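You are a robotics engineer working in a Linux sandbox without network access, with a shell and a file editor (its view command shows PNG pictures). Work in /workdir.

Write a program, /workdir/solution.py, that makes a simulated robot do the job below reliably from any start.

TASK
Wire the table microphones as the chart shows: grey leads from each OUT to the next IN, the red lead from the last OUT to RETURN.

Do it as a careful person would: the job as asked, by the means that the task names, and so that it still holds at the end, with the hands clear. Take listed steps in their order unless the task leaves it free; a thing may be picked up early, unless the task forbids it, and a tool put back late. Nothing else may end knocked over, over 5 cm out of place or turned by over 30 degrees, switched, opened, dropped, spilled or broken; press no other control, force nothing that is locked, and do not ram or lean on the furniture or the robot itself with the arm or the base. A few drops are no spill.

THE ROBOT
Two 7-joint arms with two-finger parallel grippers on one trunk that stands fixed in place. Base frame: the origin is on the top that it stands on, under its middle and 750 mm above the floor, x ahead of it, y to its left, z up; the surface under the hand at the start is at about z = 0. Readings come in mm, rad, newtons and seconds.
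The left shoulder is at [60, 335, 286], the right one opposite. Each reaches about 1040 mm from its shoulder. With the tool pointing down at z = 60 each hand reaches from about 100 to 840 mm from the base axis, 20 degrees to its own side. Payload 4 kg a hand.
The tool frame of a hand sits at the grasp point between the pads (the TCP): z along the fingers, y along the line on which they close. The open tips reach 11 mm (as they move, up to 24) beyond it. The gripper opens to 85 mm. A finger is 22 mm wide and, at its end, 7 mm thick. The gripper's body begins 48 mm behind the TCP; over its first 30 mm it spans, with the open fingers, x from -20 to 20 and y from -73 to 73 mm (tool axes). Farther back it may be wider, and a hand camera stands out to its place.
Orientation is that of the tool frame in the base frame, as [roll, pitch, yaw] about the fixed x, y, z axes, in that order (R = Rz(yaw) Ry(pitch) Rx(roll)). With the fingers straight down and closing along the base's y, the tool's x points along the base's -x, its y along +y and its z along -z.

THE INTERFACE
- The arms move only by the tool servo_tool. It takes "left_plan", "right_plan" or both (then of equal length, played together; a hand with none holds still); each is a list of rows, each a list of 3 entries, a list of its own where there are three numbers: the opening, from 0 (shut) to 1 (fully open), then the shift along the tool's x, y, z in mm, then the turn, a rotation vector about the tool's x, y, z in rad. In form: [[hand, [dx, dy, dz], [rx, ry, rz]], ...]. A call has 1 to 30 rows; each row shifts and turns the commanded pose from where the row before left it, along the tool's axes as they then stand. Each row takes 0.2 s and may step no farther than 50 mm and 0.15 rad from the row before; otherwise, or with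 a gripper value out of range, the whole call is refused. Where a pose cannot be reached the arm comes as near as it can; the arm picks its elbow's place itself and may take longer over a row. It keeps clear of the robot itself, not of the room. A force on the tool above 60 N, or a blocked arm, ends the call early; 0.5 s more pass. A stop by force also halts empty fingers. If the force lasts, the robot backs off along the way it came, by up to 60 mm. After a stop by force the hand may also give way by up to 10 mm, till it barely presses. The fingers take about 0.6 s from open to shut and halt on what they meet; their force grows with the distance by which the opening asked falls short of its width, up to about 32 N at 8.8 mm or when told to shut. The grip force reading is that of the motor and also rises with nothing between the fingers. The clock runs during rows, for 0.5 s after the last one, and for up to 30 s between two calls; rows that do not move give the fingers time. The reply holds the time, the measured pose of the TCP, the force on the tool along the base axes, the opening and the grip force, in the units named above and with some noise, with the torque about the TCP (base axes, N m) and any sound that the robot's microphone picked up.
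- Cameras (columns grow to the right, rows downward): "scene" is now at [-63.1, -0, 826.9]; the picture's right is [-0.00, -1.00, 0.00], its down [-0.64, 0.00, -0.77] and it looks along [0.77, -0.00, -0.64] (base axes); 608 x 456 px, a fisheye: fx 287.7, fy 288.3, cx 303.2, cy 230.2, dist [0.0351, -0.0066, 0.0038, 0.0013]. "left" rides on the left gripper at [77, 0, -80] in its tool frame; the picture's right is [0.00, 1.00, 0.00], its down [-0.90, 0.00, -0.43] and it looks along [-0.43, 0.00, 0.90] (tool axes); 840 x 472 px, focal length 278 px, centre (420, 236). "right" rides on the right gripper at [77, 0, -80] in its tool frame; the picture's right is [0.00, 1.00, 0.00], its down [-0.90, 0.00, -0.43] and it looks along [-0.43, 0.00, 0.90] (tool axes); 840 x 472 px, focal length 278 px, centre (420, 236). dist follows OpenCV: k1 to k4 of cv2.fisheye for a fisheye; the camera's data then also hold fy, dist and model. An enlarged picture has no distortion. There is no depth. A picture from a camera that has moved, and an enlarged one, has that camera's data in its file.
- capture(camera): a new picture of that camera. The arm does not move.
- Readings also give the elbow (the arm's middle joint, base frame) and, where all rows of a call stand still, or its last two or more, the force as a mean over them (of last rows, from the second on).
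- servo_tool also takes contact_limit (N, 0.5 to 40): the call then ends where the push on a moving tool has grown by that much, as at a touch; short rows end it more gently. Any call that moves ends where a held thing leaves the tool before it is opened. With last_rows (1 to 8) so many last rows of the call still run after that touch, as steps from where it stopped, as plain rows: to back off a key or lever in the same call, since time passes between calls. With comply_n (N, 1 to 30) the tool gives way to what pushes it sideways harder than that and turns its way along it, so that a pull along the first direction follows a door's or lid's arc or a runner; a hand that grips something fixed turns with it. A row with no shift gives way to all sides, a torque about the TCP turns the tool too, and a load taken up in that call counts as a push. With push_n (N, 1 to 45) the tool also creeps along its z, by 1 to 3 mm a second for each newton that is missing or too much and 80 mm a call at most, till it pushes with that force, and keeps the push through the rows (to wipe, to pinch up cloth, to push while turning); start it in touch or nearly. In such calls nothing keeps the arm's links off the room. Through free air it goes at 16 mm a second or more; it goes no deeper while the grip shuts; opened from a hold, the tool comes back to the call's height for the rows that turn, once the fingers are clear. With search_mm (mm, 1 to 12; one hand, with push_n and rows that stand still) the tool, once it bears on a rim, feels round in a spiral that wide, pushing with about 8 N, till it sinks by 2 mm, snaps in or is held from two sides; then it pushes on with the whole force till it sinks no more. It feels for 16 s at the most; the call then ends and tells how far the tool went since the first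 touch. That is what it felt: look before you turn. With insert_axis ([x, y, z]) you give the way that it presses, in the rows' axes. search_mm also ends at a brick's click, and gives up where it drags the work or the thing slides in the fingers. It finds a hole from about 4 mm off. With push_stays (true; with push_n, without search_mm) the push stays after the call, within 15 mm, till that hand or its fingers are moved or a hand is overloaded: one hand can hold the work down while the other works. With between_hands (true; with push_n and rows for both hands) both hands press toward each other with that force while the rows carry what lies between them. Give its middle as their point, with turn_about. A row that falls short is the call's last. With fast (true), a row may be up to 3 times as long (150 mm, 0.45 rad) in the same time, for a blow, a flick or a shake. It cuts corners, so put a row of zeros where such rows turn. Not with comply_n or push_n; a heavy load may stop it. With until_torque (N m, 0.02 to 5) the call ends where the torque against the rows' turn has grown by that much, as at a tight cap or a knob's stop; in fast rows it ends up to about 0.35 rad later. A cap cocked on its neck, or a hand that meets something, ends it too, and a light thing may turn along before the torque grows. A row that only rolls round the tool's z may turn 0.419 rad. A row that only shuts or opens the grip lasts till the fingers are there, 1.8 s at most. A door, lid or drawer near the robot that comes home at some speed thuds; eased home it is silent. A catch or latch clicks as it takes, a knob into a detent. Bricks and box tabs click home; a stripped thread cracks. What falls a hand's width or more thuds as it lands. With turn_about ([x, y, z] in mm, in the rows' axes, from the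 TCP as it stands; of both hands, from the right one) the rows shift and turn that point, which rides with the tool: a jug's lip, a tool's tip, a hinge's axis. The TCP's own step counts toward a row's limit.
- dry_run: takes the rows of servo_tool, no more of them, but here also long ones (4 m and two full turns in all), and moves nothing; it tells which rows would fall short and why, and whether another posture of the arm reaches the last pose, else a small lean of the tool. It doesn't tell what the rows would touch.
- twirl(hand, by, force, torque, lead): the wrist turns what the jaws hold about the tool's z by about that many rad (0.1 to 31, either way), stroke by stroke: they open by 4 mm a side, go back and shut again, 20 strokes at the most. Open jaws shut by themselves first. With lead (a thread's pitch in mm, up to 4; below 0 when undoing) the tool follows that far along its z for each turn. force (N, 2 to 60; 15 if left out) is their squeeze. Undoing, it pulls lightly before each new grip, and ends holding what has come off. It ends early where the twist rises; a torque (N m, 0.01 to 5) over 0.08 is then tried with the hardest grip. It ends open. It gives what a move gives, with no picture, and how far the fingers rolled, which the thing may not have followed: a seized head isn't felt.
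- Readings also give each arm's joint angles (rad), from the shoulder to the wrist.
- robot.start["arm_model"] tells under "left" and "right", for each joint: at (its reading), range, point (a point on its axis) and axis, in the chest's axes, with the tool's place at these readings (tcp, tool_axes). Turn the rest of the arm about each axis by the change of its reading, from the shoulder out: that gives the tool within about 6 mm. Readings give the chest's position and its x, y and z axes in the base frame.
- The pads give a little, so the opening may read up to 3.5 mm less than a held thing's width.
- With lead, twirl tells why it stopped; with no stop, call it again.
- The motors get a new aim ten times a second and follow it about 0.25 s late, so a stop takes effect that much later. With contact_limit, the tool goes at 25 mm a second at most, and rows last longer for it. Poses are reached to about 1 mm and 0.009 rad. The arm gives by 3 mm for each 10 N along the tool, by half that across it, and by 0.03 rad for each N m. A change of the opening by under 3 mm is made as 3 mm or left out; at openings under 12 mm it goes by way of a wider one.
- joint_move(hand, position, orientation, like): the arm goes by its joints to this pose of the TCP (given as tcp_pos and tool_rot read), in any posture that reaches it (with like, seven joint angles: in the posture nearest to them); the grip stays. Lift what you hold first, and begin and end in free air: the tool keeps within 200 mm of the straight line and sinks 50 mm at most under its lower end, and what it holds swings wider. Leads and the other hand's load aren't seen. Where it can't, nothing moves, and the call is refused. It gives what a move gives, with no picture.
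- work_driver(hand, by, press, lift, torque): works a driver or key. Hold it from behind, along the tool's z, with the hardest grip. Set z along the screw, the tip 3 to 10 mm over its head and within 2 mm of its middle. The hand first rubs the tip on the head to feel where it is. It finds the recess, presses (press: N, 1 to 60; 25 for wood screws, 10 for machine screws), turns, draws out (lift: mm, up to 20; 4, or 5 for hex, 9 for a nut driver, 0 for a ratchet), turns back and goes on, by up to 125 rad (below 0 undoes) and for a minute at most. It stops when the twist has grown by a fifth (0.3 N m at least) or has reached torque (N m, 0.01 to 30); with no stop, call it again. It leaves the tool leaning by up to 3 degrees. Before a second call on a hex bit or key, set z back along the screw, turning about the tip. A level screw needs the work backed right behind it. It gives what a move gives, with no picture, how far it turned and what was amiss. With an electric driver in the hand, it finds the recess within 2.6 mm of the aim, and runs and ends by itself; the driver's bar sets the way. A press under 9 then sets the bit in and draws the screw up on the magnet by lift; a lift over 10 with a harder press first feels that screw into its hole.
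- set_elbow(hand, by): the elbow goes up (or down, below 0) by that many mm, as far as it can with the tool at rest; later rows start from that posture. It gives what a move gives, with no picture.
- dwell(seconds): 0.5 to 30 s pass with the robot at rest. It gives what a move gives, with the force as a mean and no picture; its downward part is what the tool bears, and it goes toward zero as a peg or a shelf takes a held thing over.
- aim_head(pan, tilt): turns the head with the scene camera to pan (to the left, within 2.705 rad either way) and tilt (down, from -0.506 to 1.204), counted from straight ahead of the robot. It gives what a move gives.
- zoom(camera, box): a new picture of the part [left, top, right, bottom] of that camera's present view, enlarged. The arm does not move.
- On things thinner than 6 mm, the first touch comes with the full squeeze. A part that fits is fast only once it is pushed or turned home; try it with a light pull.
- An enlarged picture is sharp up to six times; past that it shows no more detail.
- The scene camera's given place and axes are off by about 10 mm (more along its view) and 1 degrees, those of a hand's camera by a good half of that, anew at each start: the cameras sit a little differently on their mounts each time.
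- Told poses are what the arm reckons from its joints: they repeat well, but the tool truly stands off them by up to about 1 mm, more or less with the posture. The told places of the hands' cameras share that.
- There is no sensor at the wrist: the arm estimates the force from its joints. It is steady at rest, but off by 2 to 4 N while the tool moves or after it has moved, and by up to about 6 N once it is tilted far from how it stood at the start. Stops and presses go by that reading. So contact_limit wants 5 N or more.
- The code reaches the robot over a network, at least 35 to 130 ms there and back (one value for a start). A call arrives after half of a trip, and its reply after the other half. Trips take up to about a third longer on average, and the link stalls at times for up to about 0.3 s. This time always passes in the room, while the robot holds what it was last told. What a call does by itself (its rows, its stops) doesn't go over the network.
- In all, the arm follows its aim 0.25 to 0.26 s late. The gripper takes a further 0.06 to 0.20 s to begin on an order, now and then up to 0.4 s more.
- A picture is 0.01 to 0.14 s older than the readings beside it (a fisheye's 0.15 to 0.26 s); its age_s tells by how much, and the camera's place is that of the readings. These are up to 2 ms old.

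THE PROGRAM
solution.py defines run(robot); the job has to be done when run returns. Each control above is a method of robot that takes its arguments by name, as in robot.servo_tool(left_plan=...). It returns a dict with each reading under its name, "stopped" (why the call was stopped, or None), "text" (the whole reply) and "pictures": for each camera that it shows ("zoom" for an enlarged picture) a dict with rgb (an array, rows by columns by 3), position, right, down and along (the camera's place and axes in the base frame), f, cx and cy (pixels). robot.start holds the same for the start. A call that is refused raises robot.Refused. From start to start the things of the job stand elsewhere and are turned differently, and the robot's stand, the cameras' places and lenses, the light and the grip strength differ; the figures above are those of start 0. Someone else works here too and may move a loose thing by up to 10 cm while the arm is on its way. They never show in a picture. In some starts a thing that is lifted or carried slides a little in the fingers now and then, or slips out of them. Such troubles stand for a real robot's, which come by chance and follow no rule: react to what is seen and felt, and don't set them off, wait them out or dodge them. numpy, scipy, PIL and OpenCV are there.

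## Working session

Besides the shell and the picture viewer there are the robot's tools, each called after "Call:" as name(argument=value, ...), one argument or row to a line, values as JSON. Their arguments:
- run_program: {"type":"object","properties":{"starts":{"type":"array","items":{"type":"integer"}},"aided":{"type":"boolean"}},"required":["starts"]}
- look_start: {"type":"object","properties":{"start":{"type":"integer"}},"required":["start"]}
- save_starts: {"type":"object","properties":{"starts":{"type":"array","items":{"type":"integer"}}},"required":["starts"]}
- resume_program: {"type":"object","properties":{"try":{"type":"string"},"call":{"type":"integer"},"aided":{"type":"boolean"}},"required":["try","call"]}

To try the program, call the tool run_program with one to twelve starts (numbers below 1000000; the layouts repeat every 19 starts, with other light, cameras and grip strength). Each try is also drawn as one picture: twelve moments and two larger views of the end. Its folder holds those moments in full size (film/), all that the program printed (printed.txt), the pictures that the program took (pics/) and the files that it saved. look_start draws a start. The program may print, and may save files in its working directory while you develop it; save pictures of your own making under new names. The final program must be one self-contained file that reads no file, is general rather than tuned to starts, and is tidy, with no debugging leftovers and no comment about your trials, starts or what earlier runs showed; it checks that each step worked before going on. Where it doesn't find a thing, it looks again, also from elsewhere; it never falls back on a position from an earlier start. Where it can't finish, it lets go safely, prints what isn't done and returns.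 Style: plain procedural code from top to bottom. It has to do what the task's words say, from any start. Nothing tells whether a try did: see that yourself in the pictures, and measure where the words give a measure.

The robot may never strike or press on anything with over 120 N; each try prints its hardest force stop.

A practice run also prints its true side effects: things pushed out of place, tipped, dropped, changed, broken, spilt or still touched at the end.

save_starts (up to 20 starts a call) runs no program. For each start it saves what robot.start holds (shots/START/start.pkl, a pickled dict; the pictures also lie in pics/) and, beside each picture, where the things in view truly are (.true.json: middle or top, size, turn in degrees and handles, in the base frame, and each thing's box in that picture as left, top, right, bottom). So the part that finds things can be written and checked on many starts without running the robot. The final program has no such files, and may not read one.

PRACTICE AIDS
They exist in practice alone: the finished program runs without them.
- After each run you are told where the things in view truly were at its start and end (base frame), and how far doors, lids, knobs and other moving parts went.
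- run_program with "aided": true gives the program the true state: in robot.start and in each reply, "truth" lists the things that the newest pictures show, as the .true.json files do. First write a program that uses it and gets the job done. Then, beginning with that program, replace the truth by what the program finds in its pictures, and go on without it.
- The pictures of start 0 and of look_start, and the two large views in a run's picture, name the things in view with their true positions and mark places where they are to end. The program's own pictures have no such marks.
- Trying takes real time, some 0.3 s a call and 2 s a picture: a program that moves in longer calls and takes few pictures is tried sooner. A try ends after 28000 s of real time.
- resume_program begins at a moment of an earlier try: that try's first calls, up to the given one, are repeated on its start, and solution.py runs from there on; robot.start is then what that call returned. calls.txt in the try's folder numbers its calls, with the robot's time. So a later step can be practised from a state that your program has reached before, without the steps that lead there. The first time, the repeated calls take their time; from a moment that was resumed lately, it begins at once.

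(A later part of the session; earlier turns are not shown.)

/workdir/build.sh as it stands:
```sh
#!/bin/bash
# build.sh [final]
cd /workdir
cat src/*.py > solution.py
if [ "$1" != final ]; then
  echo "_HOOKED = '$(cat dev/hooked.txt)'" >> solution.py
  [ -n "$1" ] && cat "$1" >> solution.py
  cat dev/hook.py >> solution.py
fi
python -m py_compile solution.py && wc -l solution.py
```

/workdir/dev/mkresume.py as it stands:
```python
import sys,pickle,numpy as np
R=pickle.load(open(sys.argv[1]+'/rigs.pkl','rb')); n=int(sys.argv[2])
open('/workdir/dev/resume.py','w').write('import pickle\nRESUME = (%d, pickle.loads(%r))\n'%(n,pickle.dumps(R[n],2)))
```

```bash
cd /workdir && cat src/40_job.py
```

```text
# ---------------------------------------------------------------- looking round

def seat_of(rig, socket, gap=0.0):
    """The pose of a plug that is home in this socket, or that many mm short of it."""
    return beyond(rig['boxes'][socket[0]], -BODY[0] - gap, socket_side(socket))


def row_of(rig):
    """The pose of the whole row of boxes: the middle of their fronts, heading into them."""
    places = np.array([rig['boxes'][name][:2] for name in BOXES])
    return np.r_[places.mean(0), bearing(places[2:].sum(0) - places[:2].sum(0)) + np.pi / 2]


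def along_row(rig, place):
    """How far a place lies to the left of the row's middle."""
    return to_own(row_of(rig), [place[0], place[1], 0.0])[1]


def hands_for(rig, place):
    """The hands whose shoulders are on the leads' side of the row, the nearer one first."""
    nearest = sorted(HANDS, key=lambda hand: np.linalg.norm(shoulder_of(rig, hand)[:2] - place[:2]))
    return [hand for hand in nearest if to_own(row_of(rig), shoulder_of(rig, hand))[0] < 0] or nearest


def locate_row(rig):
    """Lift both hands out of the head's sight and find the boxes roughly."""
    for hand in HANDS:
        now, aloft = stance_of(rig, hand), parking(rig, hand)
        move(rig, hand, [shifted(now, UP * max(aloft[2] - now[2], 0.0)), aloft])
    size = np.array(rig['robot'].start['pictures']['scene']['rgb'].shape[1::-1] * 2)
    for pan, tilt in ((0.0, 1.0), (-0.4, 0.9), (0.4, 0.9), (0.0, 0.7), (0.0, 1.2)):
        order(rig, 'aim_head', pan=pan, tilt=tilt)
        picture = rig['robot'].zoom(camera='scene', box=(size * [0.17, 0.13, 0.83, 0.79]).tolist())['pictures']['zoom']
        axes = np.array([picture['right'], picture['down'], picture['along']])
        boxes = find_row({'at': np.array(picture['position']), 'axes': axes, **lens_of(picture), 'rgb': picture['rgb']})
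        if boxes:
            return boxes
    raise Miss('the microphones were not found')


def calibrate(rig, hand):
    """Learn how a hand's camera sits on its mount, over the table before the row."""
    if hand in rig['mount']:
        return
    park(rig, other(hand))
    row = row_of(rig)
    for before, aside in ((200, 0), (230, 70), (200, -70)):
        travel(rig, hand, route(rig, hand, [np.r_[to_world(row, [-before, aside, 90]), row[2], 0, 0]]), 1.0, rest=3)
        picture = rig['robot'].zoom(camera=hand, box=[220, 230, 620, 455])['pictures']['zoom']
        mount = fit_camera_mount(picture, float(reading(rig, hand, 'grip_width')))
        if mount:
            rig['mount'][hand] = mount
            return
    raise Miss(f'the {hand} camera did not make out its fingers')


def review_box(rig, view, name, in_doubt):
    """Bring a box's pose up to date, and see whether the plugs that snapped into it are still there."""
    pose, plugged = rig['boxes'][name], [each for each in rig['snapped'] if each[0] == name]
    found = find_box(view, name, pose)
    if found is None:
        return
    for socket in plugged:
        seated = is_seated(view, colour_of(socket), beyond(found, -BODY[0], socket_side(socket)))
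        if seated is not None:
            rig['seated'] = rig['seated'] | {socket} if seated else rig['seated'] - {socket}
    filled, moved = len(rig['seated'].intersection(plugged)), np.linalg.norm(found[:2] - pose[:2]) > 12
    if filled < 2 and (in_doubt or moved or not filled):
        fitted = fit_box(view, name, found)
        rig['boxes'][name] = pose if fitted is None else fitted
    elif moved:
        rig['boxes'][name] = found


def survey(rig, socket, viewpoint):
    """Look from above at the table before a socket; gives a map of it and the view."""
    row = row_of(rig)
    ends = [socket] if colour_of(socket) == 'red' else [socket, partner_of(socket)]
    aside = np.clip(np.mean([along_row(rig, seat_of(rig, end)) for end in ends]), -190, 190)
    back, shift = VIEWPOINTS[viewpoint % len(VIEWPOINTS)]
    middle = np.array([-115.0 - back, np.clip(aside + shift, -230, 230), 0.0])
    camera = to_world(row, middle + [min(back, 60) - 135, 0, 400])
    stance = stance_with(CAMERA_AT, camera, row[2], 0.15 - min(back, 60) / 400)
    *spare, hand = hands_for(rig, stance)
    for each in (*spare, hand):
        calibrate(rig, each)
    park(rig, other(hand))
    if not spare:
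        tuck_elbow(rig, other(hand))
    homeward = direction(row[2] + np.pi / 2) * (along_row(rig, parking(rig, hand)) - middle[1])
    for share in (0.0, 0.1, 0.25, 0.45):
        way = route(rig, hand, [shifted(stance, share * homeward)])
        if way:
            break
        park(rig, hand)
    travel(rig, hand, way, 1.0, rest=2)
    view = look(rig, hand, to_world(row, middle), 760)
    if spare:
        park(rig, hand)
    for name in BOXES:
        if abs(along_row(rig, rig['boxes'][name]) - middle[1]) < 280 and not back:
            review_box(rig, view, name, viewpoint > 0)
    return map_table(view, rig['boxes'], beyond(row, middle[0] - 200, middle[1] - 350), 420, 700), view


def loose_plugs(rig, colour, table, view):
    taken = [on_level(view, project(view, to_world(seat_of(rig, each), [-5, 0, SOCKET_HEIGHT])), LYING_HEIGHT)
             for each in rig['seated']]
    return [plug for plug in find_plugs(table, colour, ALL_ROUND)
            if all(np.linalg.norm(plug[:2] - place[:2]) > 16 for place in taken)]


def spare_link(table, plug, others):
    """How unlikely it is that a grey plug is joined to any of the others."""
    steps = follow_cable(table, 'grey', boot_of(plug), GREY_CABLE + 30)
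    return min([link_cost(steps, each) for each in others] + [50.0])


def choose_plug(rig, socket, plugs, table, view):
    """The loose plug that belongs in this socket, the run of its cable, and whether the choice is beyond doubt.

    The plug is None where the run is seen but not the plug at its end. Gives None where neither is seen.
    """
    colour, partner = colour_of(socket), partner_of(socket)
    plugs, lead = list(plugs), np.inf
    if colour == 'red':
        plugs.sort(key=lambda plug: np.linalg.norm(plug[:2] - seat_of(rig, socket)[:2]))
    elif partner not in rig['seated']:
        plugs.sort(key=lambda plug: np.sign(socket_side(socket)) * along_row(rig, plug))
    else:
        boot = boot_of(seat_of(rig, partner))
        boot[:2] = on_level(view, project(view, np.r_[boot[:2], SOCKET_HEIGHT]), LYING_HEIGHT)[:2]
        steps = follow_cable(table, colour, boot, GREY_CABLE + 30)
        plugs.sort(key=lambda plug: link_cost(steps, plug))
        costs = [link_cost(steps, plug) for plug in plugs] + [np.inf, np.inf]
        count = int(GREY_CABLE / CABLE_STEP) - 8
        if costs[0] > steps[count - 1][1][0] + 25 or costs[0] > 60:
            if steps[count - 1][1][0] > 35:
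                return None
            return None, cable_run(steps, count)[::-1] + [0, 0, np.pi], False
        lead = costs[1] - costs[0]
        if lead < 15:
            lead += spare_link(table, plugs[0], plugs[2:]) - spare_link(table, plugs[1], plugs[2:])
            plugs[0] = plugs[0 if lead > 0 else 1]
    if not plugs:
        return None
    return plugs[0], cable_of(table, colour, plugs[0], 260 if colour == 'red' else 140), abs(lead) > 8


def search(rig, socket, first):
    """Look from one viewpoint after another for a socket's lead; gives the map, the loose plugs and the choice."""
    for viewpoint in range(first, first + len(VIEWPOINTS)):
        table, view = survey(rig, socket, viewpoint)
        if socket != next_socket(rig):
            raise Miss('a plug has come out of its socket')
        loose = {colour: loose_plugs(rig, colour, table, view) for colour in ('grey', 'red')}
        choice = choose_plug(rig, socket, loose[colour_of(socket)], table, view)
        if choice:
            return table, loose, choice
    raise Miss('the lead was not found')


# ---------------------------------------------------------------- planning

def grasp_stance(plug, lean, height):
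    """The stance whose finger tips hold a plug at this pose, their lowest corner at this height."""
    tips = to_world(plug, [4 * lean - 7, 0, height + 11 * abs(np.sin(lean))])
    return stance_with([0, 0, SHUT_TIP - 0.3], tips, plug[2], lean)


def grip_height(table, plug):
    """How high the finger tips stay at a plug: just over the table, or over a cable that lies beside it."""
    return 4.6 if beside(table, 'taken', plug, 12, 21) > 0.04 else 1.8


def socket_stance(rig, socket, gap, lean, height):
    return grasp_stance(seat_of(rig, socket, gap), lean, height + SOCKET_HEIGHT - BODY[2])


def viewing_stance(rig, socket, lean):
    """Where the camera sees both sockets of the box between the open fingers."""
    return grasp_stance(beyond(rig['boxes'][socket[0]], -50), lean, 55.0)


def carrying(rig, socket, plug, lean, height):
    """The way of a held plug from the table to a little before its socket."""
    down, front = grasp_stance(plug, lean, height), socket_stance(rig, socket, FRONT_GAP, lean, height)
    return [down, shifted(down, UP * 48), shifted(front, UP * 24), front]


def insertion_works(rig, socket, plug, height):
    """Each hand and lean with room for the whole work on a plug, and the stances of that work."""
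    balls = box_balls(rig)
    hands = hands_for(rig, beyond(rig['boxes'][socket[0]], 0, 8 * socket_side(socket)))
    for hand, lean in itertools.product(hands, (0.25, 0.1, 0.4, 0.0, 0.55, 0.7)):
        carry = carrying(rig, socket, plug, lean, height)
        work = chained(viewing_stance(rig, socket, lean),
                       [shifted(carry[0], UP * HOVER), *carry, socket_stance(rig, socket, -4.0, lean, height)])
        if in_span(rig, hand, work) and clearance(balls, between(work[1:-1], 10.0, 0.1)) > 5:
            yield hand, lean, work


def bracing(rig, hand, stance):
    """A hand that presses down also pushes away from its shoulder; with this shift it leans against the plug's push."""
    inward = direction(row_of(rig)[2])
    return -inward * max(3 + 8 * direction(arm_bearing(rig, hand, stance)) @ inward, 0.0)


def holding_stances(rig, hand, socket, work):
    """Stances in which a hand's shut fingers bear on the socket's box, clear of the other's work; the best first."""
    box = rig['boxes'][socket[0]]
    balls = np.concatenate([box_balls(rig, solid=False), hand_balls(work[0]), hand_balls(work[-1])])
    tilts = ((0.0, 0.0), (0.2, 0.0), (0.35, 0.0), (0.0, 0.25), (0.0, -0.25))
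    ranked = []
    for turn in np.arange(0, 2 * np.pi, np.pi / 4):
        scored = []
        for depth, side, (lean, roll) in itertools.product(range(20, 96, 15), range(-54, 55, 18), tilts):
            tips = to_world(box, [depth, side, BOX_TOP + 11 * np.sin(lean) + 7 * abs(np.sin(roll))])
            stance = stance_with([0, 0, SHUT_TIP], tips, box[2] + turn, lean, roll)
            foot = to_own(box, tips + BOX_TOP * tool_axes(stance)[:, 2])
            if 15 < foot[0] < 100 and abs(foot[1]) < 56 and in_span(rig, hand, [stance]):
                strain = max(abs(winding_at(rig, hand, stance) - np.pi) - 2.2, 0.55 - wrist_bend(rig, hand, stance), 0)
                room = clearance(balls, [stance, shifted(stance, UP * 25)]) if strain < 0.3 else 0.0
                if room > 6:
                    scored.append((abs(side - socket_side(socket)) / 8 + 10 * (lean + abs(roll)) + 30 * strain
                                   - min(room, 12), stance))
        ranked += sorted(scored, key=lambda each: each[0])[:1]
    return [stance for _, stance in sorted(ranked, key=lambda each: each[0])
            if clearance(hand_balls(stance), between(work, 15.0, 0.1)) > 5]


def plan_insertion(rig, socket, plug, height):
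    """How one hand gets this plug home while the other holds the box, or None."""
    for hand, lean, work in insertion_works(rig, socket, plug, height):
        way = route(rig, hand, work)
        for hold in holding_stances(rig, other(hand), socket, work) if way else ():
            manner = socket, hand, lean, round(hold[3] - rig['boxes'][socket[0]][2], 1)
            hold_way = manner not in rig['barred'] and route(rig, other(hand), [shifted(hold, UP * 25), hold], way)
            pressed = bracing(rig, other(hand), hold) - UP * 25
            if hold_way and reachable(rig, (hand, way), (other(hand), [*hold_way, shifted(hold_way[-1], pressed)]),
                                      (hand, chained(way[-1], work[1:]))):
                return {'hand': hand, 'lean': lean, 'height': height, 'way': way, 'hover': work[1],
                        'hold': hold, 'hold way': hold_way, 'manner': manner}
    return None


def plan_shift(rig, start, goal, height, lift, turns):
    """How a hand takes a plug or a cable at one pose and lays it down at another, or None."""
    balls = box_balls(rig)
    for lean, turn, hand in itertools.product((0.1, -0.15, 0.4, -0.4, 0.65), turns, hands_for(rig, start)):
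        first, last = [grasp_stance(pose + [0, 0, turn], lean, height) for pose in (start, goal)]
        work = chained(shifted(first, UP * HOVER), [first, shifted(first, UP * lift), shifted(last, UP * lift),
                                                    last, shifted(last, UP * HOVER)])
        if in_span(rig, hand, work) and clearance(balls, between(work, 10.0, 0.1)) > 5:
            way = route(rig, hand, work)
            if way:
                return {'hand': hand, 'lean': lean, 'height': height, 'way': way, 'work': work}
    return None


def has_slack(rig, socket, place, behind):
    """Whether the point of this socket's cable that is so far behind its plug can be brought to a place."""
    partner = partner_of(socket)
    return (colour_of(socket) == 'red' or partner not in rig['seated']
            or np.linalg.norm((place - boot_of(seat_of(rig, partner)))[:2]) < GREY_CABLE - behind - 40)


def plan_fetching(rig, socket, table, plug, height):
    """How a hand lays the plug at a place from which, give or take a little, it can be taken and pushed in, or None."""
    seat, inner = seat_of(rig, socket), -np.sign(socket_side(socket))
    places = [beyond(seat, -gap, inner * aside) for gap in (55, 40, 85, 120) for aside in (22, 0, -25)]
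    places += [beyond(seat, -gap, inner * aside) for aside in (80, 140) for gap in (110, 160)]
    for place in sorted(places, key=lambda place: beside(table, 'taken', place, 0, 22) > 0.05):
        plan = has_slack(rig, socket, boot_of(place), 0) and plan_shift(rig, plug, place, height, 48.0, (0.0,))
        if plan and plan_insertion(rig, socket, beyond(place, -15), 1.8):
            return plan
    return None


def lies_before(rig, socket, plug):
    """Whether a loose plug would end up under the plug in this socket."""
    ahead, aside, _ = to_own(seat_of(rig, socket), plug * [1, 1, 0])
    return -60 < ahead < 13 and abs(aside) < 22


def plan_clearing(rig, table, plug, places, sockets):
    """How a hand lays a plug on the first of these places that is bare and not before the sockets, or None."""
    for place in places:
        if beside(table, 'taken', place, 0, 22) < 0.05 and not any(lies_before(rig, each, place) for each in sockets):
            plan = plan_shift(rig, plug, place, grip_height(table, plug), 48.0, (0.0,))
            if plan:
                return plan
    return None


def plan_pull(rig, socket, table, run, lengths):
    """How a hand takes the cable as near its plug as it can and draws it back along itself, or None."""
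    for index, length in itertools.product(range(7, len(run) - 4, 6), lengths):
        spot = np.r_[run[index, :2], bearing(run[index - 3] - run[index + 3])]
        goal = beyond(spot, -length)
        if beside(table, 'taken', spot, 5, 15) > 0.05 or beside(table, 'bulky', spot, 15, 24) > 0.03:
            continue
        plan = has_slack(rig, socket, goal, index * CABLE_STEP) and plan_shift(rig, spot, goal, 0.3, 5.0, (0.0, np.pi))
        if plan:
            return plan
    return None


# ---------------------------------------------------------------- handling

def hold_down(rig, hand, stance):
    move(rig, hand, [shifted(stance, UP * 6), shifted(stance, -UP * 8)], step=3.5, contact_limit=6)
    if abs(stance_of(rig, hand)[2] - stance[2]) > 4:
        raise Miss('the holding hand did not meet the top of the box')
    press(rig, hand, HOLD_FORCE, bracing(rig, hand, stance), push_stays=True)
    if reading(rig, hand, 'contact_force')[2] < HOLD_FORCE / 2:
        raise Miss('the holding hand does not press on the box')


def measure_box(rig, hand, name):
    view = look(rig, hand, to_world(rig['boxes'][name], [0, 0, SOCKET_HEIGHT]), 170)
    pose = fit_box(view, name, rig['boxes'][name])
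    if pose is None:
        raise Miss(f'the sockets of {name} are not where they were')
    rig['boxes'][name] = pose


def shut_on(rig, hand, stance):
    """Go down to a stance at the table and shut the fingers; gives the width of what they hold."""
    move(rig, hand, [shifted(stance, UP * 18)], step=25.0)
    move(rig, hand, [stance], step=5.0, rest=1, contact_limit=8)
    short = stance_of(rig, hand)[2] - stance[2]
    if short > 3.0:
        raise Miss('the fingers met something on the way down')
    settle(rig, hand, shifted(stance, UP * short))
    set_fingers(rig, hand, 0.0)
    return reading(rig, hand, 'grip_width')


def pick_plug(rig, colour, plug, plan):
    """Look at the plug under the hand and shut the fingers on it; gives its pose and the height of the tips."""
    hand, lean, height = plan['hand'], plan['lean'], plan['height']
    view = look(rig, hand, to_world(plug, [-15, 0, LYING_HEIGHT]), 260)
    table = map_table(view, rig['boxes'], beyond(plug, -90, -60), 150, 120)
    near = [each for each in find_plugs(table, colour, np.arange(-0.4, 0.41, 0.04))
            if np.linalg.norm(each[:2] - plug[:2]) < 15 and abs(wrap(each[2] - plug[2])) < 0.5]
    if not near:
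        raise Miss('the plug is not where it was')
    plug = beyond(near[0], -3)
    down = grasp_stance(plug, lean, height)
    rig['snagged'] = True
    if is_covered(table, colour, near[0]):
        raise Miss('another lead lies over the plug')
    if not 14.0 < shut_on(rig, hand, down) < 16.5:
        raise Miss('the fingers did not shut on the flanks of the plug')
    rig['snagged'] = False
    return plug, height + stance_of(rig, hand)[2] - down[2]


def check_grip(rig, hand):
    if reading(rig, hand, 'grip_width') < 14:
        raise Miss('the plug slipped out of the fingers')


def has_snapped(rig):
    return 'snap' in str(rig['reply'].get('heard'))


def carry(rig, hand, stances):
    arrived = move(rig, hand, stances, step=15.0, rest=2)
    check_grip(rig, hand)
    if not arrived:
        raise Miss('the plug was held up on its way')


def push_home(rig, hand, socket, lean, height):
    """Ease the held plug's tip into the socket, feeling for the hole if it meets the rim; then push till it snaps in.

    A plug that sits askew in the fingers wedges half way, and lifts the hand if it is nose down.
    The hand then tips about the socket's mouth, and keeps on that way while the plug gets farther.
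    Only a plug that is well in is pushed firmly, and none once the box has begun to slide.
    """
    near, home = [socket_stance(rig, socket, gap, lean, height) for gap in (TIP_END - BODY[0] + 5, 0.0)]
    inward, mouth = direction(home[3]), to_world(seat_of(rig, socket), [BODY[0], 0, SOCKET_HEIGHT])
    body_front = (mouth - home[:3]) @ tool_axes(home)
    balls = np.r_[box_balls(rig), hand_balls(stance_of(rig, other(hand)))]

    def gap_at(stance):
        return (mouth - stance[:3] - tool_axes(stance) @ body_front) @ inward

    glide(rig, hand, near)
    level = stance_of(rig, hand)[2]
    move(rig, hand, [home], step=1.6, rest=1, contact_limit=12)
    if gap_at(stance_of(rig, hand)) > 9:
        glide(rig, hand, near)
        press(rig, hand, 10, np.zeros(3), search_mm=3, insert_axis=(inward @ tool_axes(near)).tolist())
        level = stance_of(rig, hand)[2]
    short, tip = gap_at(stance_of(rig, hand)), 0.0
    for count in range(6):
        start, before, firmly = stance_of(rig, hand), short, count > 3 or count > 0 and short <= 1.5
        if has_snapped(rig) or not -4 < short < (6 if firmly else 10):
            break
        stroke = short + (26 if firmly else 21) + ARM_GIVE * min(reading(rig, hand, 'contact_force') @ inward, 0.0)
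        move(rig, hand, [shifted(start, max(stroke, 3.0) * inward)], step=1.6, contact_limit=30 if firmly else 20)
        if has_snapped(rig) or firmly and short <= 1.5:
            break
        check_grip(rig, hand)
        here = stance_of(rig, hand)
        short = gap_at(here)
        tip = np.copysign(0.09, tip * (before - short - 0.5) if tip else here[2] - level)
        tipped = stance_with((mouth - here[:3]) @ tool_axes(here), mouth, here[3], here[4] + tip, here[5])
        if short > 1.5 and tipped[4] < 0.9 and clearance(balls, [tipped]) > 1:
            move(rig, hand, [tipped], rest=1)
    if not has_snapped(rig):
        raise Miss('the plug did not snap in')


def plug_in(rig, socket, plug, plan):
    """Hold the box down, take the plug and push it home. A manner in which the arms get stuck stays barred."""
    hand, lean = plan['hand'], plan['lean']
    rig['barred'].add(plan['manner'])
    travel(rig, hand, plan['way'], 1.0, rest=3)
    measure_box(rig, hand, socket[0])
    travel(rig, other(hand), plan['hold way'], 0.0)
    hold_down(rig, other(hand), plan['hold'])
    measure_box(rig, hand, socket[0])
    travel(rig, hand, chained(stance_of(rig, hand), [plan['hover']]), 0.3, rest=3)
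    rig['barred'].remove(plan['manner'])
    plug, height = pick_plug(rig, colour_of(socket), plug, plan)
    rig['lay down'] = hand, [socket_stance(rig, socket, FRONT_GAP + 5, lean, height), grasp_stance(plug, lean, height)]
    carry(rig, hand, carrying(rig, socket, plug, lean, height)[1:])
    push_home(rig, hand, socket, lean, height)
    rig['lay down'] = None
    rig['snapped'].add(socket)
    rig['seated'].add(socket)


def shift_plug(rig, colour, plug, plan):
    hand = plan['hand']
    travel(rig, hand, plan['way'], 0.3, rest=3)
    pick_plug(rig, colour, plug, plan)
    carry(rig, hand, [shifted(stance_of(rig, hand), UP * 48), plan['work'][3], shifted(plan['work'][4], UP * 12)])
    move(rig, hand, [plan['work'][4]], step=5.0, contact_limit=6)


def pull_cable(rig, plan):
    hand, work = plan['hand'], plan['work']
    travel(rig, hand, plan['way'], 0.25)
    if not 1.0 < shut_on(rig, hand, work[1]) < 11.0:
        raise Miss('the fingers did not get the cable')
    move(rig, hand, work[2:4], step=10.0, contact_limit=5)


def make_room(rig, socket):
    """Ease a box round a little where one of its sockets lies too close to the robot's post for a hand."""
    name, box = socket[0], rig['boxes'][socket[0]]
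    hand, inner = hands_for(rig, box)[0], -np.sign(socket_side(socket))
    stroke = (28.0, 14.0, 0.0)[rig['eased'][name]]
    work = [stance_with([-11, 0, SHUT_TIP], to_world(box, [depth, inner * side, height]), box[2], 0.2)
            for depth, side, height in ((-10, 50, 90), (-10, 50, 46), (0, 50, 46), (stroke, 50 + stroke / 3, 46),
                                        (stroke - 12, 50 + stroke / 3, 46), (stroke - 12, 50 + stroke / 3, 90))]
    way = route(rig, hand, work) if stroke else None
    travel(rig, hand, way, 0.0)
    rig['eased'][name] += 1
    if not move(rig, hand, work[1:2], step=8.0, contact_limit=8) or not move(rig, hand, work[2:4], step=3.0,
                                                                             contact_limit=25):
        raise Miss(f'{name} did not give way')
    move(rig, hand, work[4:], step=15.0)
    rig['boxes'][name] = beyond(box, 0.67 * stroke, 0.35 * inner * stroke) - [0, 0, inner * stroke / 165]
    travel(rig, hand, chained(stance_of(rig, hand), [viewing_stance(rig, socket, 0.2)]), 1.0, rest=3)
    measure_box(rig, hand, name)


def clear_away(rig):
    """Lay down a plug that is still held, and lift both hands off the work."""
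    if rig['lay down']:
        hand, (out, down) = rig['lay down']
        rig['lay down'] = None
        if reading(rig, hand, 'grip_width') > 10:
            move(rig, hand, [out], step=6.0)
            move(rig, hand, [shifted(out, UP * 24), shifted(down, UP * 48), shifted(down, UP * 12)], step=15.0)
            move(rig, hand, [down], step=5.0, contact_limit=6)
    for hand in HANDS:
        now = stance_of(rig, hand)
        if now[2] < 70:
            set_fingers(rig, hand, 0.32)
            move(rig, hand, [shifted(now, UP * 55 - 10 * direction(now[3]))], step=15.0)
    for hand in HANDS:
        now = stance_of(rig, hand)
        if clearance(box_balls(rig), [now]) < 6:
            move(rig, hand, [shifted(now, UP * 32 - bracing(rig, hand, now))], step=12.0)


# ---------------------------------------------------------------- the job

def next_socket(rig):
    return next((socket for socket in rig['order'] if socket not in rig['seated']), None)


def sort_out(rig, go, viewpoint):
    """Lift a grey lead off another that it crosses, or else settle the order: the grey leads, then the red one.

    The grey ones are begun from the end where a lead lies on top. If none does, they are begun from the end that
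    they must go to, so that no loose plug ends up under a seated one.
    """
    table, _ = survey(rig, SOCKETS[2], viewpoint)
    plugs = find_plugs(table, 'grey', ALL_ROUND)
    if not plugs:
        raise Miss('no grey plug is in sight')
    offset = (np.mean([along_row(rig, plug) for plug in plugs])
              - np.mean([along_row(rig, seat_of(rig, socket)) for socket in SOCKETS[:6]]))
    backward, pair = offset > 20, crossed_pair(table, plugs)
    if pair:
        (upper, lower), middles, can_undo = pair
        aside = -45 * np.sign(to_own(lower, upper * [1, 1, 0])[1])
        places = [beyond(lower, -back, aside) for back in (10, 35, 55)]
        plan = can_undo and go < 4 and plan_clearing(rig, table, upper, places, SOCKETS)
        if plan:
            return shift_plug(rig, 'grey', upper, plan)
        backward = along_row(rig, middles[0]) < along_row(rig, middles[1])
    rig['order'] = (SOCKETS[5::-1] if backward else SOCKETS[:6]) + SOCKETS[6:]


def serve(rig, socket, go, viewpoint):
    """One go at a socket: plug in the lead that belongs there, or take a step toward that."""
    colour = colour_of(socket)
    table, loose, (plug, run, certain) = search(rig, socket, viewpoint)
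    snagged, rig['snagged'] = rig['snagged'], False
    if plug is None or snagged or is_covered(table, colour, plug) or beside(table, 'bulky', plug, 15, 22) > 0.1:
        plan = plan_pull(rig, socket, table, run, (55, 35))
        if plan:
            return pull_cable(rig, plan)
    if plug is None:
        raise Miss('the plug is hidden and its cable out of reach')

    for its_colour, stray in [(each, stray) for each in loose for stray in loose[each] if stray is not plug]:
        spots = to_world(np.r_[stray[:2], seat_of(rig, socket)[2]], corners(SET_BACK[its_colour], (-50, 50), [0]))
        plan = (go < 4 and lies_before(rig, socket, stray)
                and plan_clearing(rig, table, stray, spots + [0, 0, stray[2]], rig['seated'] | {socket}))
        if plan:
            return shift_plug(rig, its_colour, stray, plan)

    height = grip_height(table, plug)
    rig['doubts'] = 0 if certain else rig['doubts'] + 1
    plan = rig['doubts'] not in (1, 2) and plan_insertion(rig, socket, plug, height)
    if plan:
        return plug_in(rig, socket, plug, plan)
    rig['barred'].clear()
    front = seat_of(rig, socket, FRONT_GAP)
    if np.linalg.norm(front[:2]) < 140 and not plan_insertion(rig, socket, front, height):
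        return make_room(rig, socket)
    plan = plan_fetching(rig, socket, table, plug, height)
    if plan:
        return shift_plug(rig, colour, plug, plan)
    plan = plan_pull(rig, socket, table, run, (100, 55, 35))
    if plan:
        return pull_cable(rig, plan)
    raise Miss('the lead lies where no hand can take it')


def wire(rig):
    """Serve the sockets one by one, till a last look along the row finds every plug in."""
    goes, misses = dict.fromkeys((*SOCKETS, None), 0), 0
    while goes[next_socket(rig)] < 22:
        socket = next_socket(rig)
        goes[socket] += 1
        try:
            clear_away(rig)
            for hand in HANDS:
                unflip(rig, hand)
            if not rig['order']:
                sort_out(rig, goes[socket], misses)
            elif socket:
                serve(rig, socket, goes[socket], misses)
            else:
                survey(rig, SOCKETS[0], 0)
                survey(rig, SOCKETS[5], 0)
                if next_socket(rig) is None:
                    return
            misses = 0
        except (Miss, rig['robot'].Refused) as miss:
            print(*(socket or ['Looking round']), '-', miss)
            misses += 1


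def run(robot):
    rig = {'robot': robot, 'reply': robot.start, 'opening': dict.fromkeys(HANDS, 1.0), 'mount': {}, 'boxes': {},
           'order': (), 'snapped': set(), 'seated': set(), 'lay down': None, 'snagged': False, 'doubts': 0,
           'way back': dict.fromkeys(HANDS, ()), 'barred': set(), 'eased': dict.fromkeys(BOXES, 0)}
    try:
        rig['boxes'] = locate_row(rig)
        wire(rig)
        clear_away(rig)
        for hand in HANDS:
            park(rig, hand)
    except (Miss, robot.Refused) as miss:
        print('Stopped -', miss)
    left = [' '.join(socket) for socket in SOCKETS if socket not in rig['seated']]
    print('Not plugged in: ' + ', '.join(left) if left else 'All eight plugs are in.')
```

```bash
cd /workdir && cat src/10_head.py
```

```text
"""Wire CONTROL, MIC 1, MIC 2 and MIC 3 into one ring.

For each socket one hand picks up the plug and pushes it in till it snaps,
while the other hand holds the box down. Lengths are in mm, angles in rad.
"""
import contextlib
import itertools

import cv2
import numpy as np
from scipy.spatial.transform import Rotation

UP = np.array([0.0, 0.0, 1.0])
ALL_ROUND = np.arange(-np.pi, np.pi, np.pi / 18)
HANDS = ('left', 'right')
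SIDE = {'left': 1.0, 'right': -1.0}
UPPER_ARM, FOREARM, WRIST = 421.0, 314.0, 310.0
SIDESTEPS = (-200, -110, -45, 0, 45, 110, 200)
HOVER = 60.0
FRONT_GAP = 30.0
HOLD_FORCE = 36
ARM_GIVE = 0.65
SET_BACK = {'grey': (-20, -55), 'red': (-110, -140, -55)}
VIEWPOINTS = ((0, 0), (0, 90), (120, 0), (0, -90), (0, 260), (0, -260))

# A box's own axes start on the table under the middle of its front: inward, left, up.
BOXES = ('CONTROL', 'MIC 1', 'MIC 2', 'MIC 3')
BOX_WIDTH = {'CONTROL': 160.0, 'MIC 1': 130.0, 'MIC 2': 130.0, 'MIC 3': 130.0}
BOX_DEPTH = {'CONTROL': 130.0, 'MIC 1': 116.0, 'MIC 2': 116.0, 'MIC 3': 116.0}
SOCKET_SIDE = {'CONTROL': 40.0, 'MIC 1': 33.0, 'MIC 2': 33.0, 'MIC 3': 33.0}
BOX_TOP = 66.0
LABEL_DEPTH = 44.0
SOCKET_HEIGHT = 30.0
SOCKET_FRAME = (11.6, 9.6)
SOCKET_HOLE = (6.5, 4.5)
GOOSENECK = np.array([[77, -24, 66, 9], [77, -24, 145, 6], [86, -24, 168, 6],
                      [130, -24, 218, 10], [150, -24, 235, 18]], float)
KNOB = np.array([[90, -40, 68, 17]], float)

# The sockets as the chart joins them; each lead joins two that follow each other.
SOCKETS = (('CONTROL', 'OUT'), ('MIC 1', 'IN'), ('MIC 1', 'OUT'), ('MIC 2', 'IN'),
           ('MIC 2', 'OUT'), ('MIC 3', 'IN'), ('MIC 3', 'OUT'), ('CONTROL', 'RETURN'))

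# A plug's own axes start in the middle of its body: toward the tip, left, up.
BODY = np.array([13.0, 7.5, 6.5])
TIP_END = 25.0
BOOT_END = -24.0
LYING_HEIGHT = 5.5
OWN_COLOUR = {'grey': 0.5, 'red': 0.3}
GREY_CABLE = 270.0
CABLE_STEP = 3.0

# The hand camera's nominal place and axes, and the finger tips, in the tool frame.
CAMERA_AT = np.array([77.0, 0.0, -80.0])
CAMERA_AXES = np.array([[0.0, 1.0, 0.0], [-0.9026, 0.0, -0.4305], [-0.4305, 0.0, 0.9026]])
OPEN_TIP = 10.5
SHUT_TIP = 23.3

# The hand as rounded blocks in the tool frame: middle, half sizes, rounding.
HAND_SHAPE = np.array([[0, 0, 2, 11, 20, 21, 0], [0, 0, -32, 16, 42, 18, 0], [0, 0, -72, 10, 58, 17, 10],
                       [0, 0, -230, 0, 0, 105, 44], [-44, 0, -101, 13, 15, 19, 0], [60, 0, -99, 37, 14, 16, 0],
                       [57, 0, -152, 13, 35, 6, 10]], float)


class Miss(Exception):
    """A step did not work; the hands clear away and the program looks again."""


# ---------------------------------------------------------------- the chart

def colour_of(socket):
    return 'red' if SOCKETS.index(socket) >= 6 else 'grey'


def partner_of(socket):
    return SOCKETS[SOCKETS.index(socket) ^ 1]


def socket_side(socket):
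    return SOCKET_SIDE[socket[0]] * (-1 if socket[1] == 'OUT' else 1)


# ---------------------------------------------------------------- geometry

def direction(angle):
    return np.array([np.cos(angle), np.sin(angle), 0.0])


def bearing(vector):
    return np.arctan2(vector[1], vector[0])


def wrap(angle):
    return (angle + np.pi) % (2 * np.pi) - np.pi


def turned(rotation_vector):
    return Rotation.from_rotvec(rotation_vector).as_matrix()


def to_world(pose, points):
    """Points given in the own axes of a thing that stands at pose (x, y, heading)."""
    return np.asarray(points, float) @ turned(UP * pose[2]).T + [pose[0], pose[1], 0.0]


def beyond(pose, ahead, left=0.0):
    return np.r_[to_world(pose, [ahead, left, 0.0])[:2], pose[2]]


def to_own(pose, points):
    return (np.asarray(points, float) - [pose[0], pose[1], 0.0]) @ turned(UP * pose[2])


def corners(xs, ys, zs):
    return np.array(list(itertools.product(xs, ys, zs)), float)


def tool_axes(stance):
    """A stance is a hand's (x, y, z, heading, lean, roll).

    The fingers point down, with the camera behind them; lean tips them toward the heading, roll to its left.
    """
    return Rotation.from_euler('ZXY', [stance[3], stance[5], -stance[4]]).as_matrix() * [-1.0, 1.0, -1.0]


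def stance_with(tool_point, place, heading, lean=0.0, roll=0.0):
    """The stance that brings a point of the tool frame to a place."""
    stance = np.r_[place, heading, lean, roll]
    stance[:3] -= tool_axes(stance) @ tool_point
    return stance


def shifted(stance, shift):
    return stance + np.r_[shift, 0.0, 0.0, 0.0]


def lens_of(picture):
    return {'f': picture['f'], 'centre': np.array([picture['cx'], picture['cy']]) - 0.5}


def project(view, points):
    seen = (np.asarray(points, float) - view['at']) @ view['axes'].T
    return view['f'] * seen[..., :2] / np.maximum(seen[..., 2:], 1.0) + view['centre']


def on_level(view, pixels, height):
    """Where the rays through these pixels meet a level plane."""
    flat = (np.asarray(pixels, float) - view['centre']) / view['f']
    rays = np.concatenate([flat, np.ones_like(flat[..., :1])], -1) @ view['axes']
    return view['at'] + rays * (height - view['at'][2]) / np.minimum(rays[..., 2:], -1e-3)


def sample(image, pixels, outside=0.0):
    pixels = np.asarray(pixels, np.float32)
    flat = pixels.reshape(-1, 2)
    padded = np.concatenate([flat, np.zeros((-len(flat) % 512, 2), np.float32)])
    values = cv2.remap(image, padded.reshape(-1, 512, 2), None, cv2.INTER_LINEAR,
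                       borderMode=cv2.BORDER_CONSTANT, borderValue=(outside,) * 3)
    return values.reshape((-1,) + image.shape[2:])[:len(flat)].reshape(pixels.shape[:-1] + image.shape[2:])


def blur(image, sigma):
    return cv2.GaussianBlur(image.astype(np.float32), (0, 0), sigma)


def ramp(value, low, high):
    return np.clip((value - low) / (high - low), 0.0, 1.0)


# ---------------------------------------------------------------- fitting outlines to pictures

def edge(start, end, brighter, count):
    """Points on a straight edge, each with the edge's run and the way to its brighter side."""
    points = np.linspace(start, end, count)
    run = (points[-1] - points[0]) / np.linalg.norm(points[-1] - points[0])
    return np.stack([points, points + 0.1 * run, points + 0.1 * np.asarray(brighter, float)], 1)


def edge_normals(pixels):
    run, side = pixels[..., 1, :] - pixels[..., 0, :], pixels[..., 2, :] - pixels[..., 0, :]
    normals = np.stack([-run[..., 1], run[..., 0]], -1)
    normals /= np.linalg.norm(normals, axis=-1, keepdims=True) + 1e-12
    return normals * np.sign((normals * side).sum(-1, keepdims=True))


def edge_contrast(image, pixels, gap):
    """How much brighter the picture is on the brighter side of each edge point."""
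    step = edge_normals(pixels) * gap
    return np.nan_to_num(sample(image, pixels[..., 0, :] + step, np.nan)
                         - sample(image, pixels[..., 0, :] - step, np.nan))


def fit_edges(image, edges, locate, guess, spread, reaches, least):
    """Adjust the values that locate(values, points) takes till the edges lie on the picture's.

    Returns the values and, for each edge point, whether the picture bears it out.
    """
    guess, spread = np.asarray(guess, float), np.asarray(spread, float)
    values = guess.copy()
    for reach in reaches:
        pixels = locate(values, edges)
        at, normals = pixels[:, 0], edge_normals(pixels)
        steps = np.arange(-reach - 1.5, reach + 1.6, 0.5)
        profile = sample(image, at[:, None] + steps[:, None] * normals[:, None], np.nan)
        rise = np.nan_to_num(profile[:, 6:] - profile[:, :-6])
        steps = steps[3:-3]
        peak = np.argmax(rise * (1 - 0.5 * (steps / reach) ** 2), 1)
        strength = rise[np.arange(len(rise)), peak]
        near = np.clip(rise - 0.6 * strength[:, None], 0, None) * (np.abs(steps - steps[peak, None]) <= 3)
        offset = (near * steps).sum(1) / (near.sum(1) + 1e-9)
        slopes = np.stack([((locate(values + 1e-3 * row, edges[:, 0]) - at) * normals).sum(1) * 1e3
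                           for row in np.diag(spread)], 1)
        change = np.zeros(len(values))
        for scale in np.geomspace(reach, max(0.7, reach / 8), 6):
            weight = (strength > least) / (1 + ((offset - slopes @ change) / scale) ** 2) ** 2 / 4
            change = np.linalg.solve(slopes.T * weight @ slopes + np.eye(len(values)),
                                     slopes.T * weight @ offset - (values - guess) / spread)
        values = values + change * spread
    return values, (strength > least) & (np.abs(offset - slopes @ change) < 1.8)


def finger_edges(width):
    edges = []
    for side in (1, -1):
        inner, outer = side * width / 2, side * (width / 2 + 6.0)
        edges += [edge([-11, inner, OPEN_TIP - 35], [-11, inner, OPEN_TIP - 6], [0, -side, 0], 24),
                  edge([-6, inner, OPEN_TIP], [6, inner, OPEN_TIP], [0, -side, 0], 12),
                  edge([9.0, inner + side * 1.5, OPEN_TIP - 0.8], [9.0, outer - side, OPEN_TIP - 0.8], [1, 0, 1], 12),
                  edge([11, outer, OPEN_TIP - 10], [11, outer, OPEN_TIP - 5], [0, side, 0], 6)]
    return np.concatenate(edges)


def fit_camera_mount(picture, width):
    """The camera's true place and axes in the tool frame, from where it sees the open fingers."""
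    pivot = np.array([0.0, 0.0, OPEN_TIP])

    def mount(values):
        turn = turned(values[3:])
        return pivot + turn @ (CAMERA_AT + values[:3] - pivot), CAMERA_AXES @ turn.T

    def locate(values, points):
        at, axes = mount(values)
        return project({'at': at, 'axes': axes, **lens_of(picture)}, points)

    grey = blur(picture['rgb'].mean(2), 1.0)
    light = np.clip(grey / np.percentile(grey, 70), 0.0, 0.8)
    edges = finger_edges(width)
    shifts = corners(*[np.arange(-20, 21, 1.5)] * 3)
    pixels = np.stack([locate(np.zeros(6), edges[::3] - shift) for shift in shifts])
    best = shifts[np.argmax(np.minimum(edge_contrast(light, pixels, 6.0), 0.35).sum(1))]
    values, good = fit_edges(light, edges, locate, np.r_[best, 0, 0, 0], [8, 8, 8, 0.006, 0.006, 0.006],
                             (10, 6, 3, 3), 0.08)
    return mount(values) if min(part.mean() for part in np.split(good, 2)) > 0.55 else None
```

```bash
cd /workdir && python dev/mkresume.py runs/048_start1029 425 && ./build.sh dev/resume.py && head -c 600 dev/resume.py; echo; cat dev/elb2.py
```

```text
1532 solution.py
import pickle
RESUME = (425, pickle.loads(b'\x80\x02}q\x00(X\x07\x00\x00\x00openingq\x01}q\x02(X\x04\x00\x00\x00leftq\x03G?\xd4z\xe1G\xae\x14{X\x05\x00\x00\x00rightq\x04G\x00\x00\x00\x00\x00\x00\x00\x00uX\x05\x00\x00\x00mountq\x05}q\x06h\x03cnumpy._core.multiarray\n_reconstruct\nq\x07cnumpy\nndarray\nq\x08K\x00\x85q\tc_codecs\nencode\nq\nX\x01\x00\x00\x00bq\x0bX\x06\x00\x00\x00latin1q\x0c\x86q\rRq\x0e\x87q\x0fRq\x10(K\x01K\x03\x85q\x11cnumpy\ndtype\nq\x12X\x02\x00\x00\x00f8q\x13\x89\x88\x87q\x14Rq\x15(K\x03X\x01\x00\x00\x00<q\x16NNNJ\xff\xff\xff\xffJ\xff\xff\xff\xffK\x00tq\x17b\x89h\nX#\x00\x0
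import re,glob,collections
import numpy as np
G=collections.defaultdict(list); P=[]
for f in sorted(glob.glob('runs/03[1-7]_*/log.txt')+glob.glob('runs/04[04578]_*/log.txt')):
    n=int(f.split('start')[1].split('/')[0]); out={'L':(0,),'R':(0,)}
    for l in open(f):
        m=re.search(r'#(\d+) ([LR]) \d+ .*?\[(\S+) (\S+) (\S+)\] F.* el \[(\S+) (\S+) (\S+)\] q \[(\S+) (\S+)\]',l)
        if m:
            x,y,z,ex,ey,ez,q0,q6=map(float,m.groups()[2:]); s=1 if m.group(2)=='L' else -1
            out[m.group(2)]=max(out[m.group(2)],(ey*s,f[5:-8],m.group(1),x,y,z,ex,ez,q6))
    G[n%19].append(out)
for k in sorted(G): print(k,'R',sorted(int(o['R'][0]) for o in G[k]),'L max',int(max(o['L'][0] for o in G[k])), max(o['R'] for o in G[k])[2:])
```

Call:
resume_program(
  try="048_start1029",
  call=425,
)

```text
start 1029: the program ran to its end; ended at 718 s after 55 calls; force stops 0; side effects: none; picture: runs/049_start1029/film.png
truly, at the start (base frame, mm): short grey lead middle [646.0, 109.0, 3.0]; grey plug middle [638.0, 20.0, 7.0], turned 145.0 degrees; grey plug middle [565.0, 73.0, 7.0], turned 145.0 degrees; short grey lead middle [405.0, 99.0, 3.0]; grey plug middle [416.0, 10.0, 7.0], turned 157.0 degrees; grey plug middle [333.0, 46.0, 7.0], turned 157.0 degrees; short grey lead middle [198.0, 156.0, 3.0]; grey plug middle [275.0, 111.0, 7.0], turned -151.0 degrees; grey plug middle [197.0, 67.0, 7.0], turned -151.0 degrees; long red lead middle [417.0, 196.0, 2.0]; red plug middle [703.0, 16.0, 7.0], turned 169.0 degrees; red plug middle [85.0, 138.0, 7.0], turned 169.0 degrees; yellow table microphone middle [489.0, -139.0, 126.0], turned -175.0 degrees; wiring chart middle [410.0, -331.0, 133.0], turned -179.0 degrees; green table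 microphone middle [303.0, -138.0, 126.0], turned 177.0 degrees; control unit middle [664.0, -130.0, 39.0], turned -180.0 degrees
truly, at the end (base frame, mm): short grey lead middle [569.0, 29.0, 20.0]; grey plug middle [625.0, -53.0, 30.0], turned -179.0 degrees; grey plug middle [514.0, -42.0, 30.0], turned -175.0 degrees; short grey lead middle [387.0, 28.0, 21.0]; grey plug middle [448.0, -48.0, 30.0], turned -175.0 degrees; grey plug middle [337.0, -49.0, 30.0], turned -176.0 degrees; short grey lead middle [229.0, 29.0, 20.0]; grey plug middle [272.0, -53.0, 30.0], turned -179.0 degrees; grey plug middle [176.0, -43.0, 30.0], turned 174.0 degrees; long red lead middle [412.0, 113.0, 7.0]; red plug middle [705.0, -52.0, 30.0], turned -180.0 degrees; red plug middle [111.0, -36.0, 30.0], turned 174.0 degrees; wiring chart middle [410.0, -331.0, 133.0], turned -179.0 degrees; yellow table microphone middle [490.0, -139.0, 126.0], turned -175.0 degrees; green table microphone middle [311.0, -146.0, 126.0], turned -176.0 degrees
CONTROL RETURN - the right hand did not get through
All eight plugs are in.
real 68 cpu 10
```

```bash
cd /workdir && cut -c1-190 runs/049_start1029/log.txt | head -80
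```

```text
> clear_away
STATE at call 428
> serve (CONTROL,RETURN) 1 0
  #429 R 0 hand=right by=40 [429.5 -257.9 440.7] F [-1 0 -1] w [0] el [138 -360 698] q [-0.29 -0.87]   right hand out of reach, approached as far as the arm can: row 1
  > route left ([591.5 100.9 332.4 4.69 0.15 0])
    #430 dry 2 every row is in reach
  < route ([429.9 260 440.5 2.73 0 0],[591.5 100.9 332.4 4.69 0.15 0])
  #431 L 18 [590.9 100.3 332.2] F [-0 1 -1] w [85.3] el [298 256 625] q [0.32 -1.89]  
  look 0 survey call 432
  > is_seated grey [621.3 -53.79 4.72]
  < is_seated True
  > is_seated grey [510.6 -38.89 4.81]
  < is_seated True
  > is_seated grey [444.9 -45.05 4.81]
  < is_seated True
  > find_plugs grey [-3.14 -2.97 -2.79 -2.62 -2.44 -2.27 ..]
  < find_plugs ()
  > find_plugs red [-3.14 -2.97 -2.79 -2.62 -2.44 -2.27 ..]
  < find_plugs ([564.9 22.56 3.82])
  > choose_plug (CONTROL,RETURN) ([564.9 22.56 3.82])
  < choose_plug ([564.9 22.56 3.82],[588.3 40.84 6.71 591.1 41.95 6.66 ..],True)
  > is_covered red [564.9 22.56 3.82]
  < is_covered False
  > plan_insertion (CONTROL,RETURN) [564.9 22.56 3.82] 1.8
    > route left [663 -2.82 80.01 4.72 0.25 0 ..]
      #433 dry 7 every row is in reach
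    < route ([590.9 100.3 332.2 -1.59 0.15 -0],[663 -2.82 80.01 -1.56 0.25 0])
    > route right ([699.9 -144.3 114.3 5.5 0 0],[699.9 -144.3 89.3 5.5 0 0]) ([590.9 100.3 332.2 -1.59 0.15 -0],[663 -2.82 80.01 -1.56 0.25 0])
      #434 dry 4 every row is in reach
    < route ([429.5 -257.9 440.7 2.59 -0 0],[699.9 -144.3 114.3 5.5 0 0])
    #435 dry 10 every row is in reach
  < plan_insertion {}
  #436 L 10 [662.8 -2.8 80.1] F [-0 1 -1] w [85.3] el [398 197 498] q [0.39 -1.88]  
  > measure_box left CONTROL
    look 1 measure_box call 437
    > fit_box CONTROL [663.4 -64.51 4.72]
    < fit_box [663.5 -64.14 4.72]
  #438 R 21 [542 -209.5 307.6] F [-2 1 -1] w [0] el [283 -386 638] q [-0.22 0.07] stopped in row 11 (right hand): the arm was blocked  the right upper arm leant on something, up to 26 N stop
< serve MISS the right hand did not get through
> clear_away
STATE at call 438
> serve (CONTROL,RETURN) 2 1
  > route right ([430 -260 440 3.41 0 0])
    #439 dry 1 every row is in reach
  < route ([542 -209.5 307.6 -2.48 0 0.01],[430 -260 440 -2.87 0 0])
  #440 R 5 [530.6 -207.5 317.3] F [-0 0 0] w [0] el [265 -375 651] q [-0.18 0.1] stopped in row 2 (right hand): the arm was blocked  the right upper arm leant on something, up to 36 N hardes
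  > route left ([430 260 440 4.82 0 0])
    #441 dry 1 every row is in reach
  < route ([662.7 -2.7 80.2 -1.56 0.25 -0],[430 260 440 -1.46 0 0])
  #442 L 12 [430.7 259.9 439.2] F [-1 0 -0] w [85.3] el [125 317 701] q [0.28 -1.84]   hardest press of base, trunk or arm so far: 32 N stops so far: 2
  > route right ([430 -260 440 3.44 0 0])
    #443 dry 1 every row is in reach
  < route ([530.6 -207.5 317.4 -2.5 -0 0],[430 -260 440 -2.84 0 0])
  #444 R 4 [430.1 -260.7 440] F [2 2 -1] w [0] el [137 -367 698] q [-0.36 -0.03]   hardest press of base, trunk or arm so far: 32 N stops so far: 2
  #445 R 0 hand=right by=40 [430.3 -259.4 439.8] F [1 2 -0] w [0] el [139 -367 698] q [-0.36 -0.03]   right hand out of reach, approached as far as the arm can: row 1 hardest press of base, 
  > route left ([631.4 100.3 332.4 4.69 0.15 0])
    #446 dry 1 every row is in reach
  < route ([430.6 260 439.4 -1.46 0 0],[631.4 100.3 332.4 -1.59 0.15 0])
  #447 L 9 [631.4 101.2 332.5] F [-2 1 -1] w [85.3] el [337 242 590] q [0.32 -1.86]   hardest press of base, trunk or arm so far: 32 N stops so far: 2
  look 2 survey call 448
  > is_seated grey [621.4 -53.48 4.72]
  < is_seated True
  > fit_box CONTROL [661.5 -66.15 4.72]
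  < fit_box [661.7 -66.31 4.72]
  > is_seated grey [510.6 -38.89 4.81]
  < is_seated True
  > is_seated grey [444.9 -45.05 4.81]
  < is_seated True
  > find_plugs grey [-3.14 -2.97 -2.79 -2.62 -2.44 -2.27 ..]
  < find_plugs ()
  > find_plugs red [-3.14 -2.97 -2.79 -2.62 -2.44 -2.27 ..]
  < find_plugs ([563.8 21.76 3.82])
  > choose_plug (CONTROL,RETURN) ([563.8 21.76 3.82])
  < choose_plug ([563.8 21.76 3.82],[587.4 39.64 6.56 590.1 40.88 6.71 ..],True)
  > is_covered red [563.8 21.76 3.82]
  < is_covered False
  > plan_insertion (CONTROL,RETURN) [563.8 21.76 3.82] 1.8
    > route left [661.3 -4.62 80.01 4.72 0.25 0 ..]
      #449 dry 7 every row is in reach
    < route ([631.4 101.2 332.5 -1.59 0.15 -0],[661.3 -4.62 80.01 -1.56 0.25 0])
```

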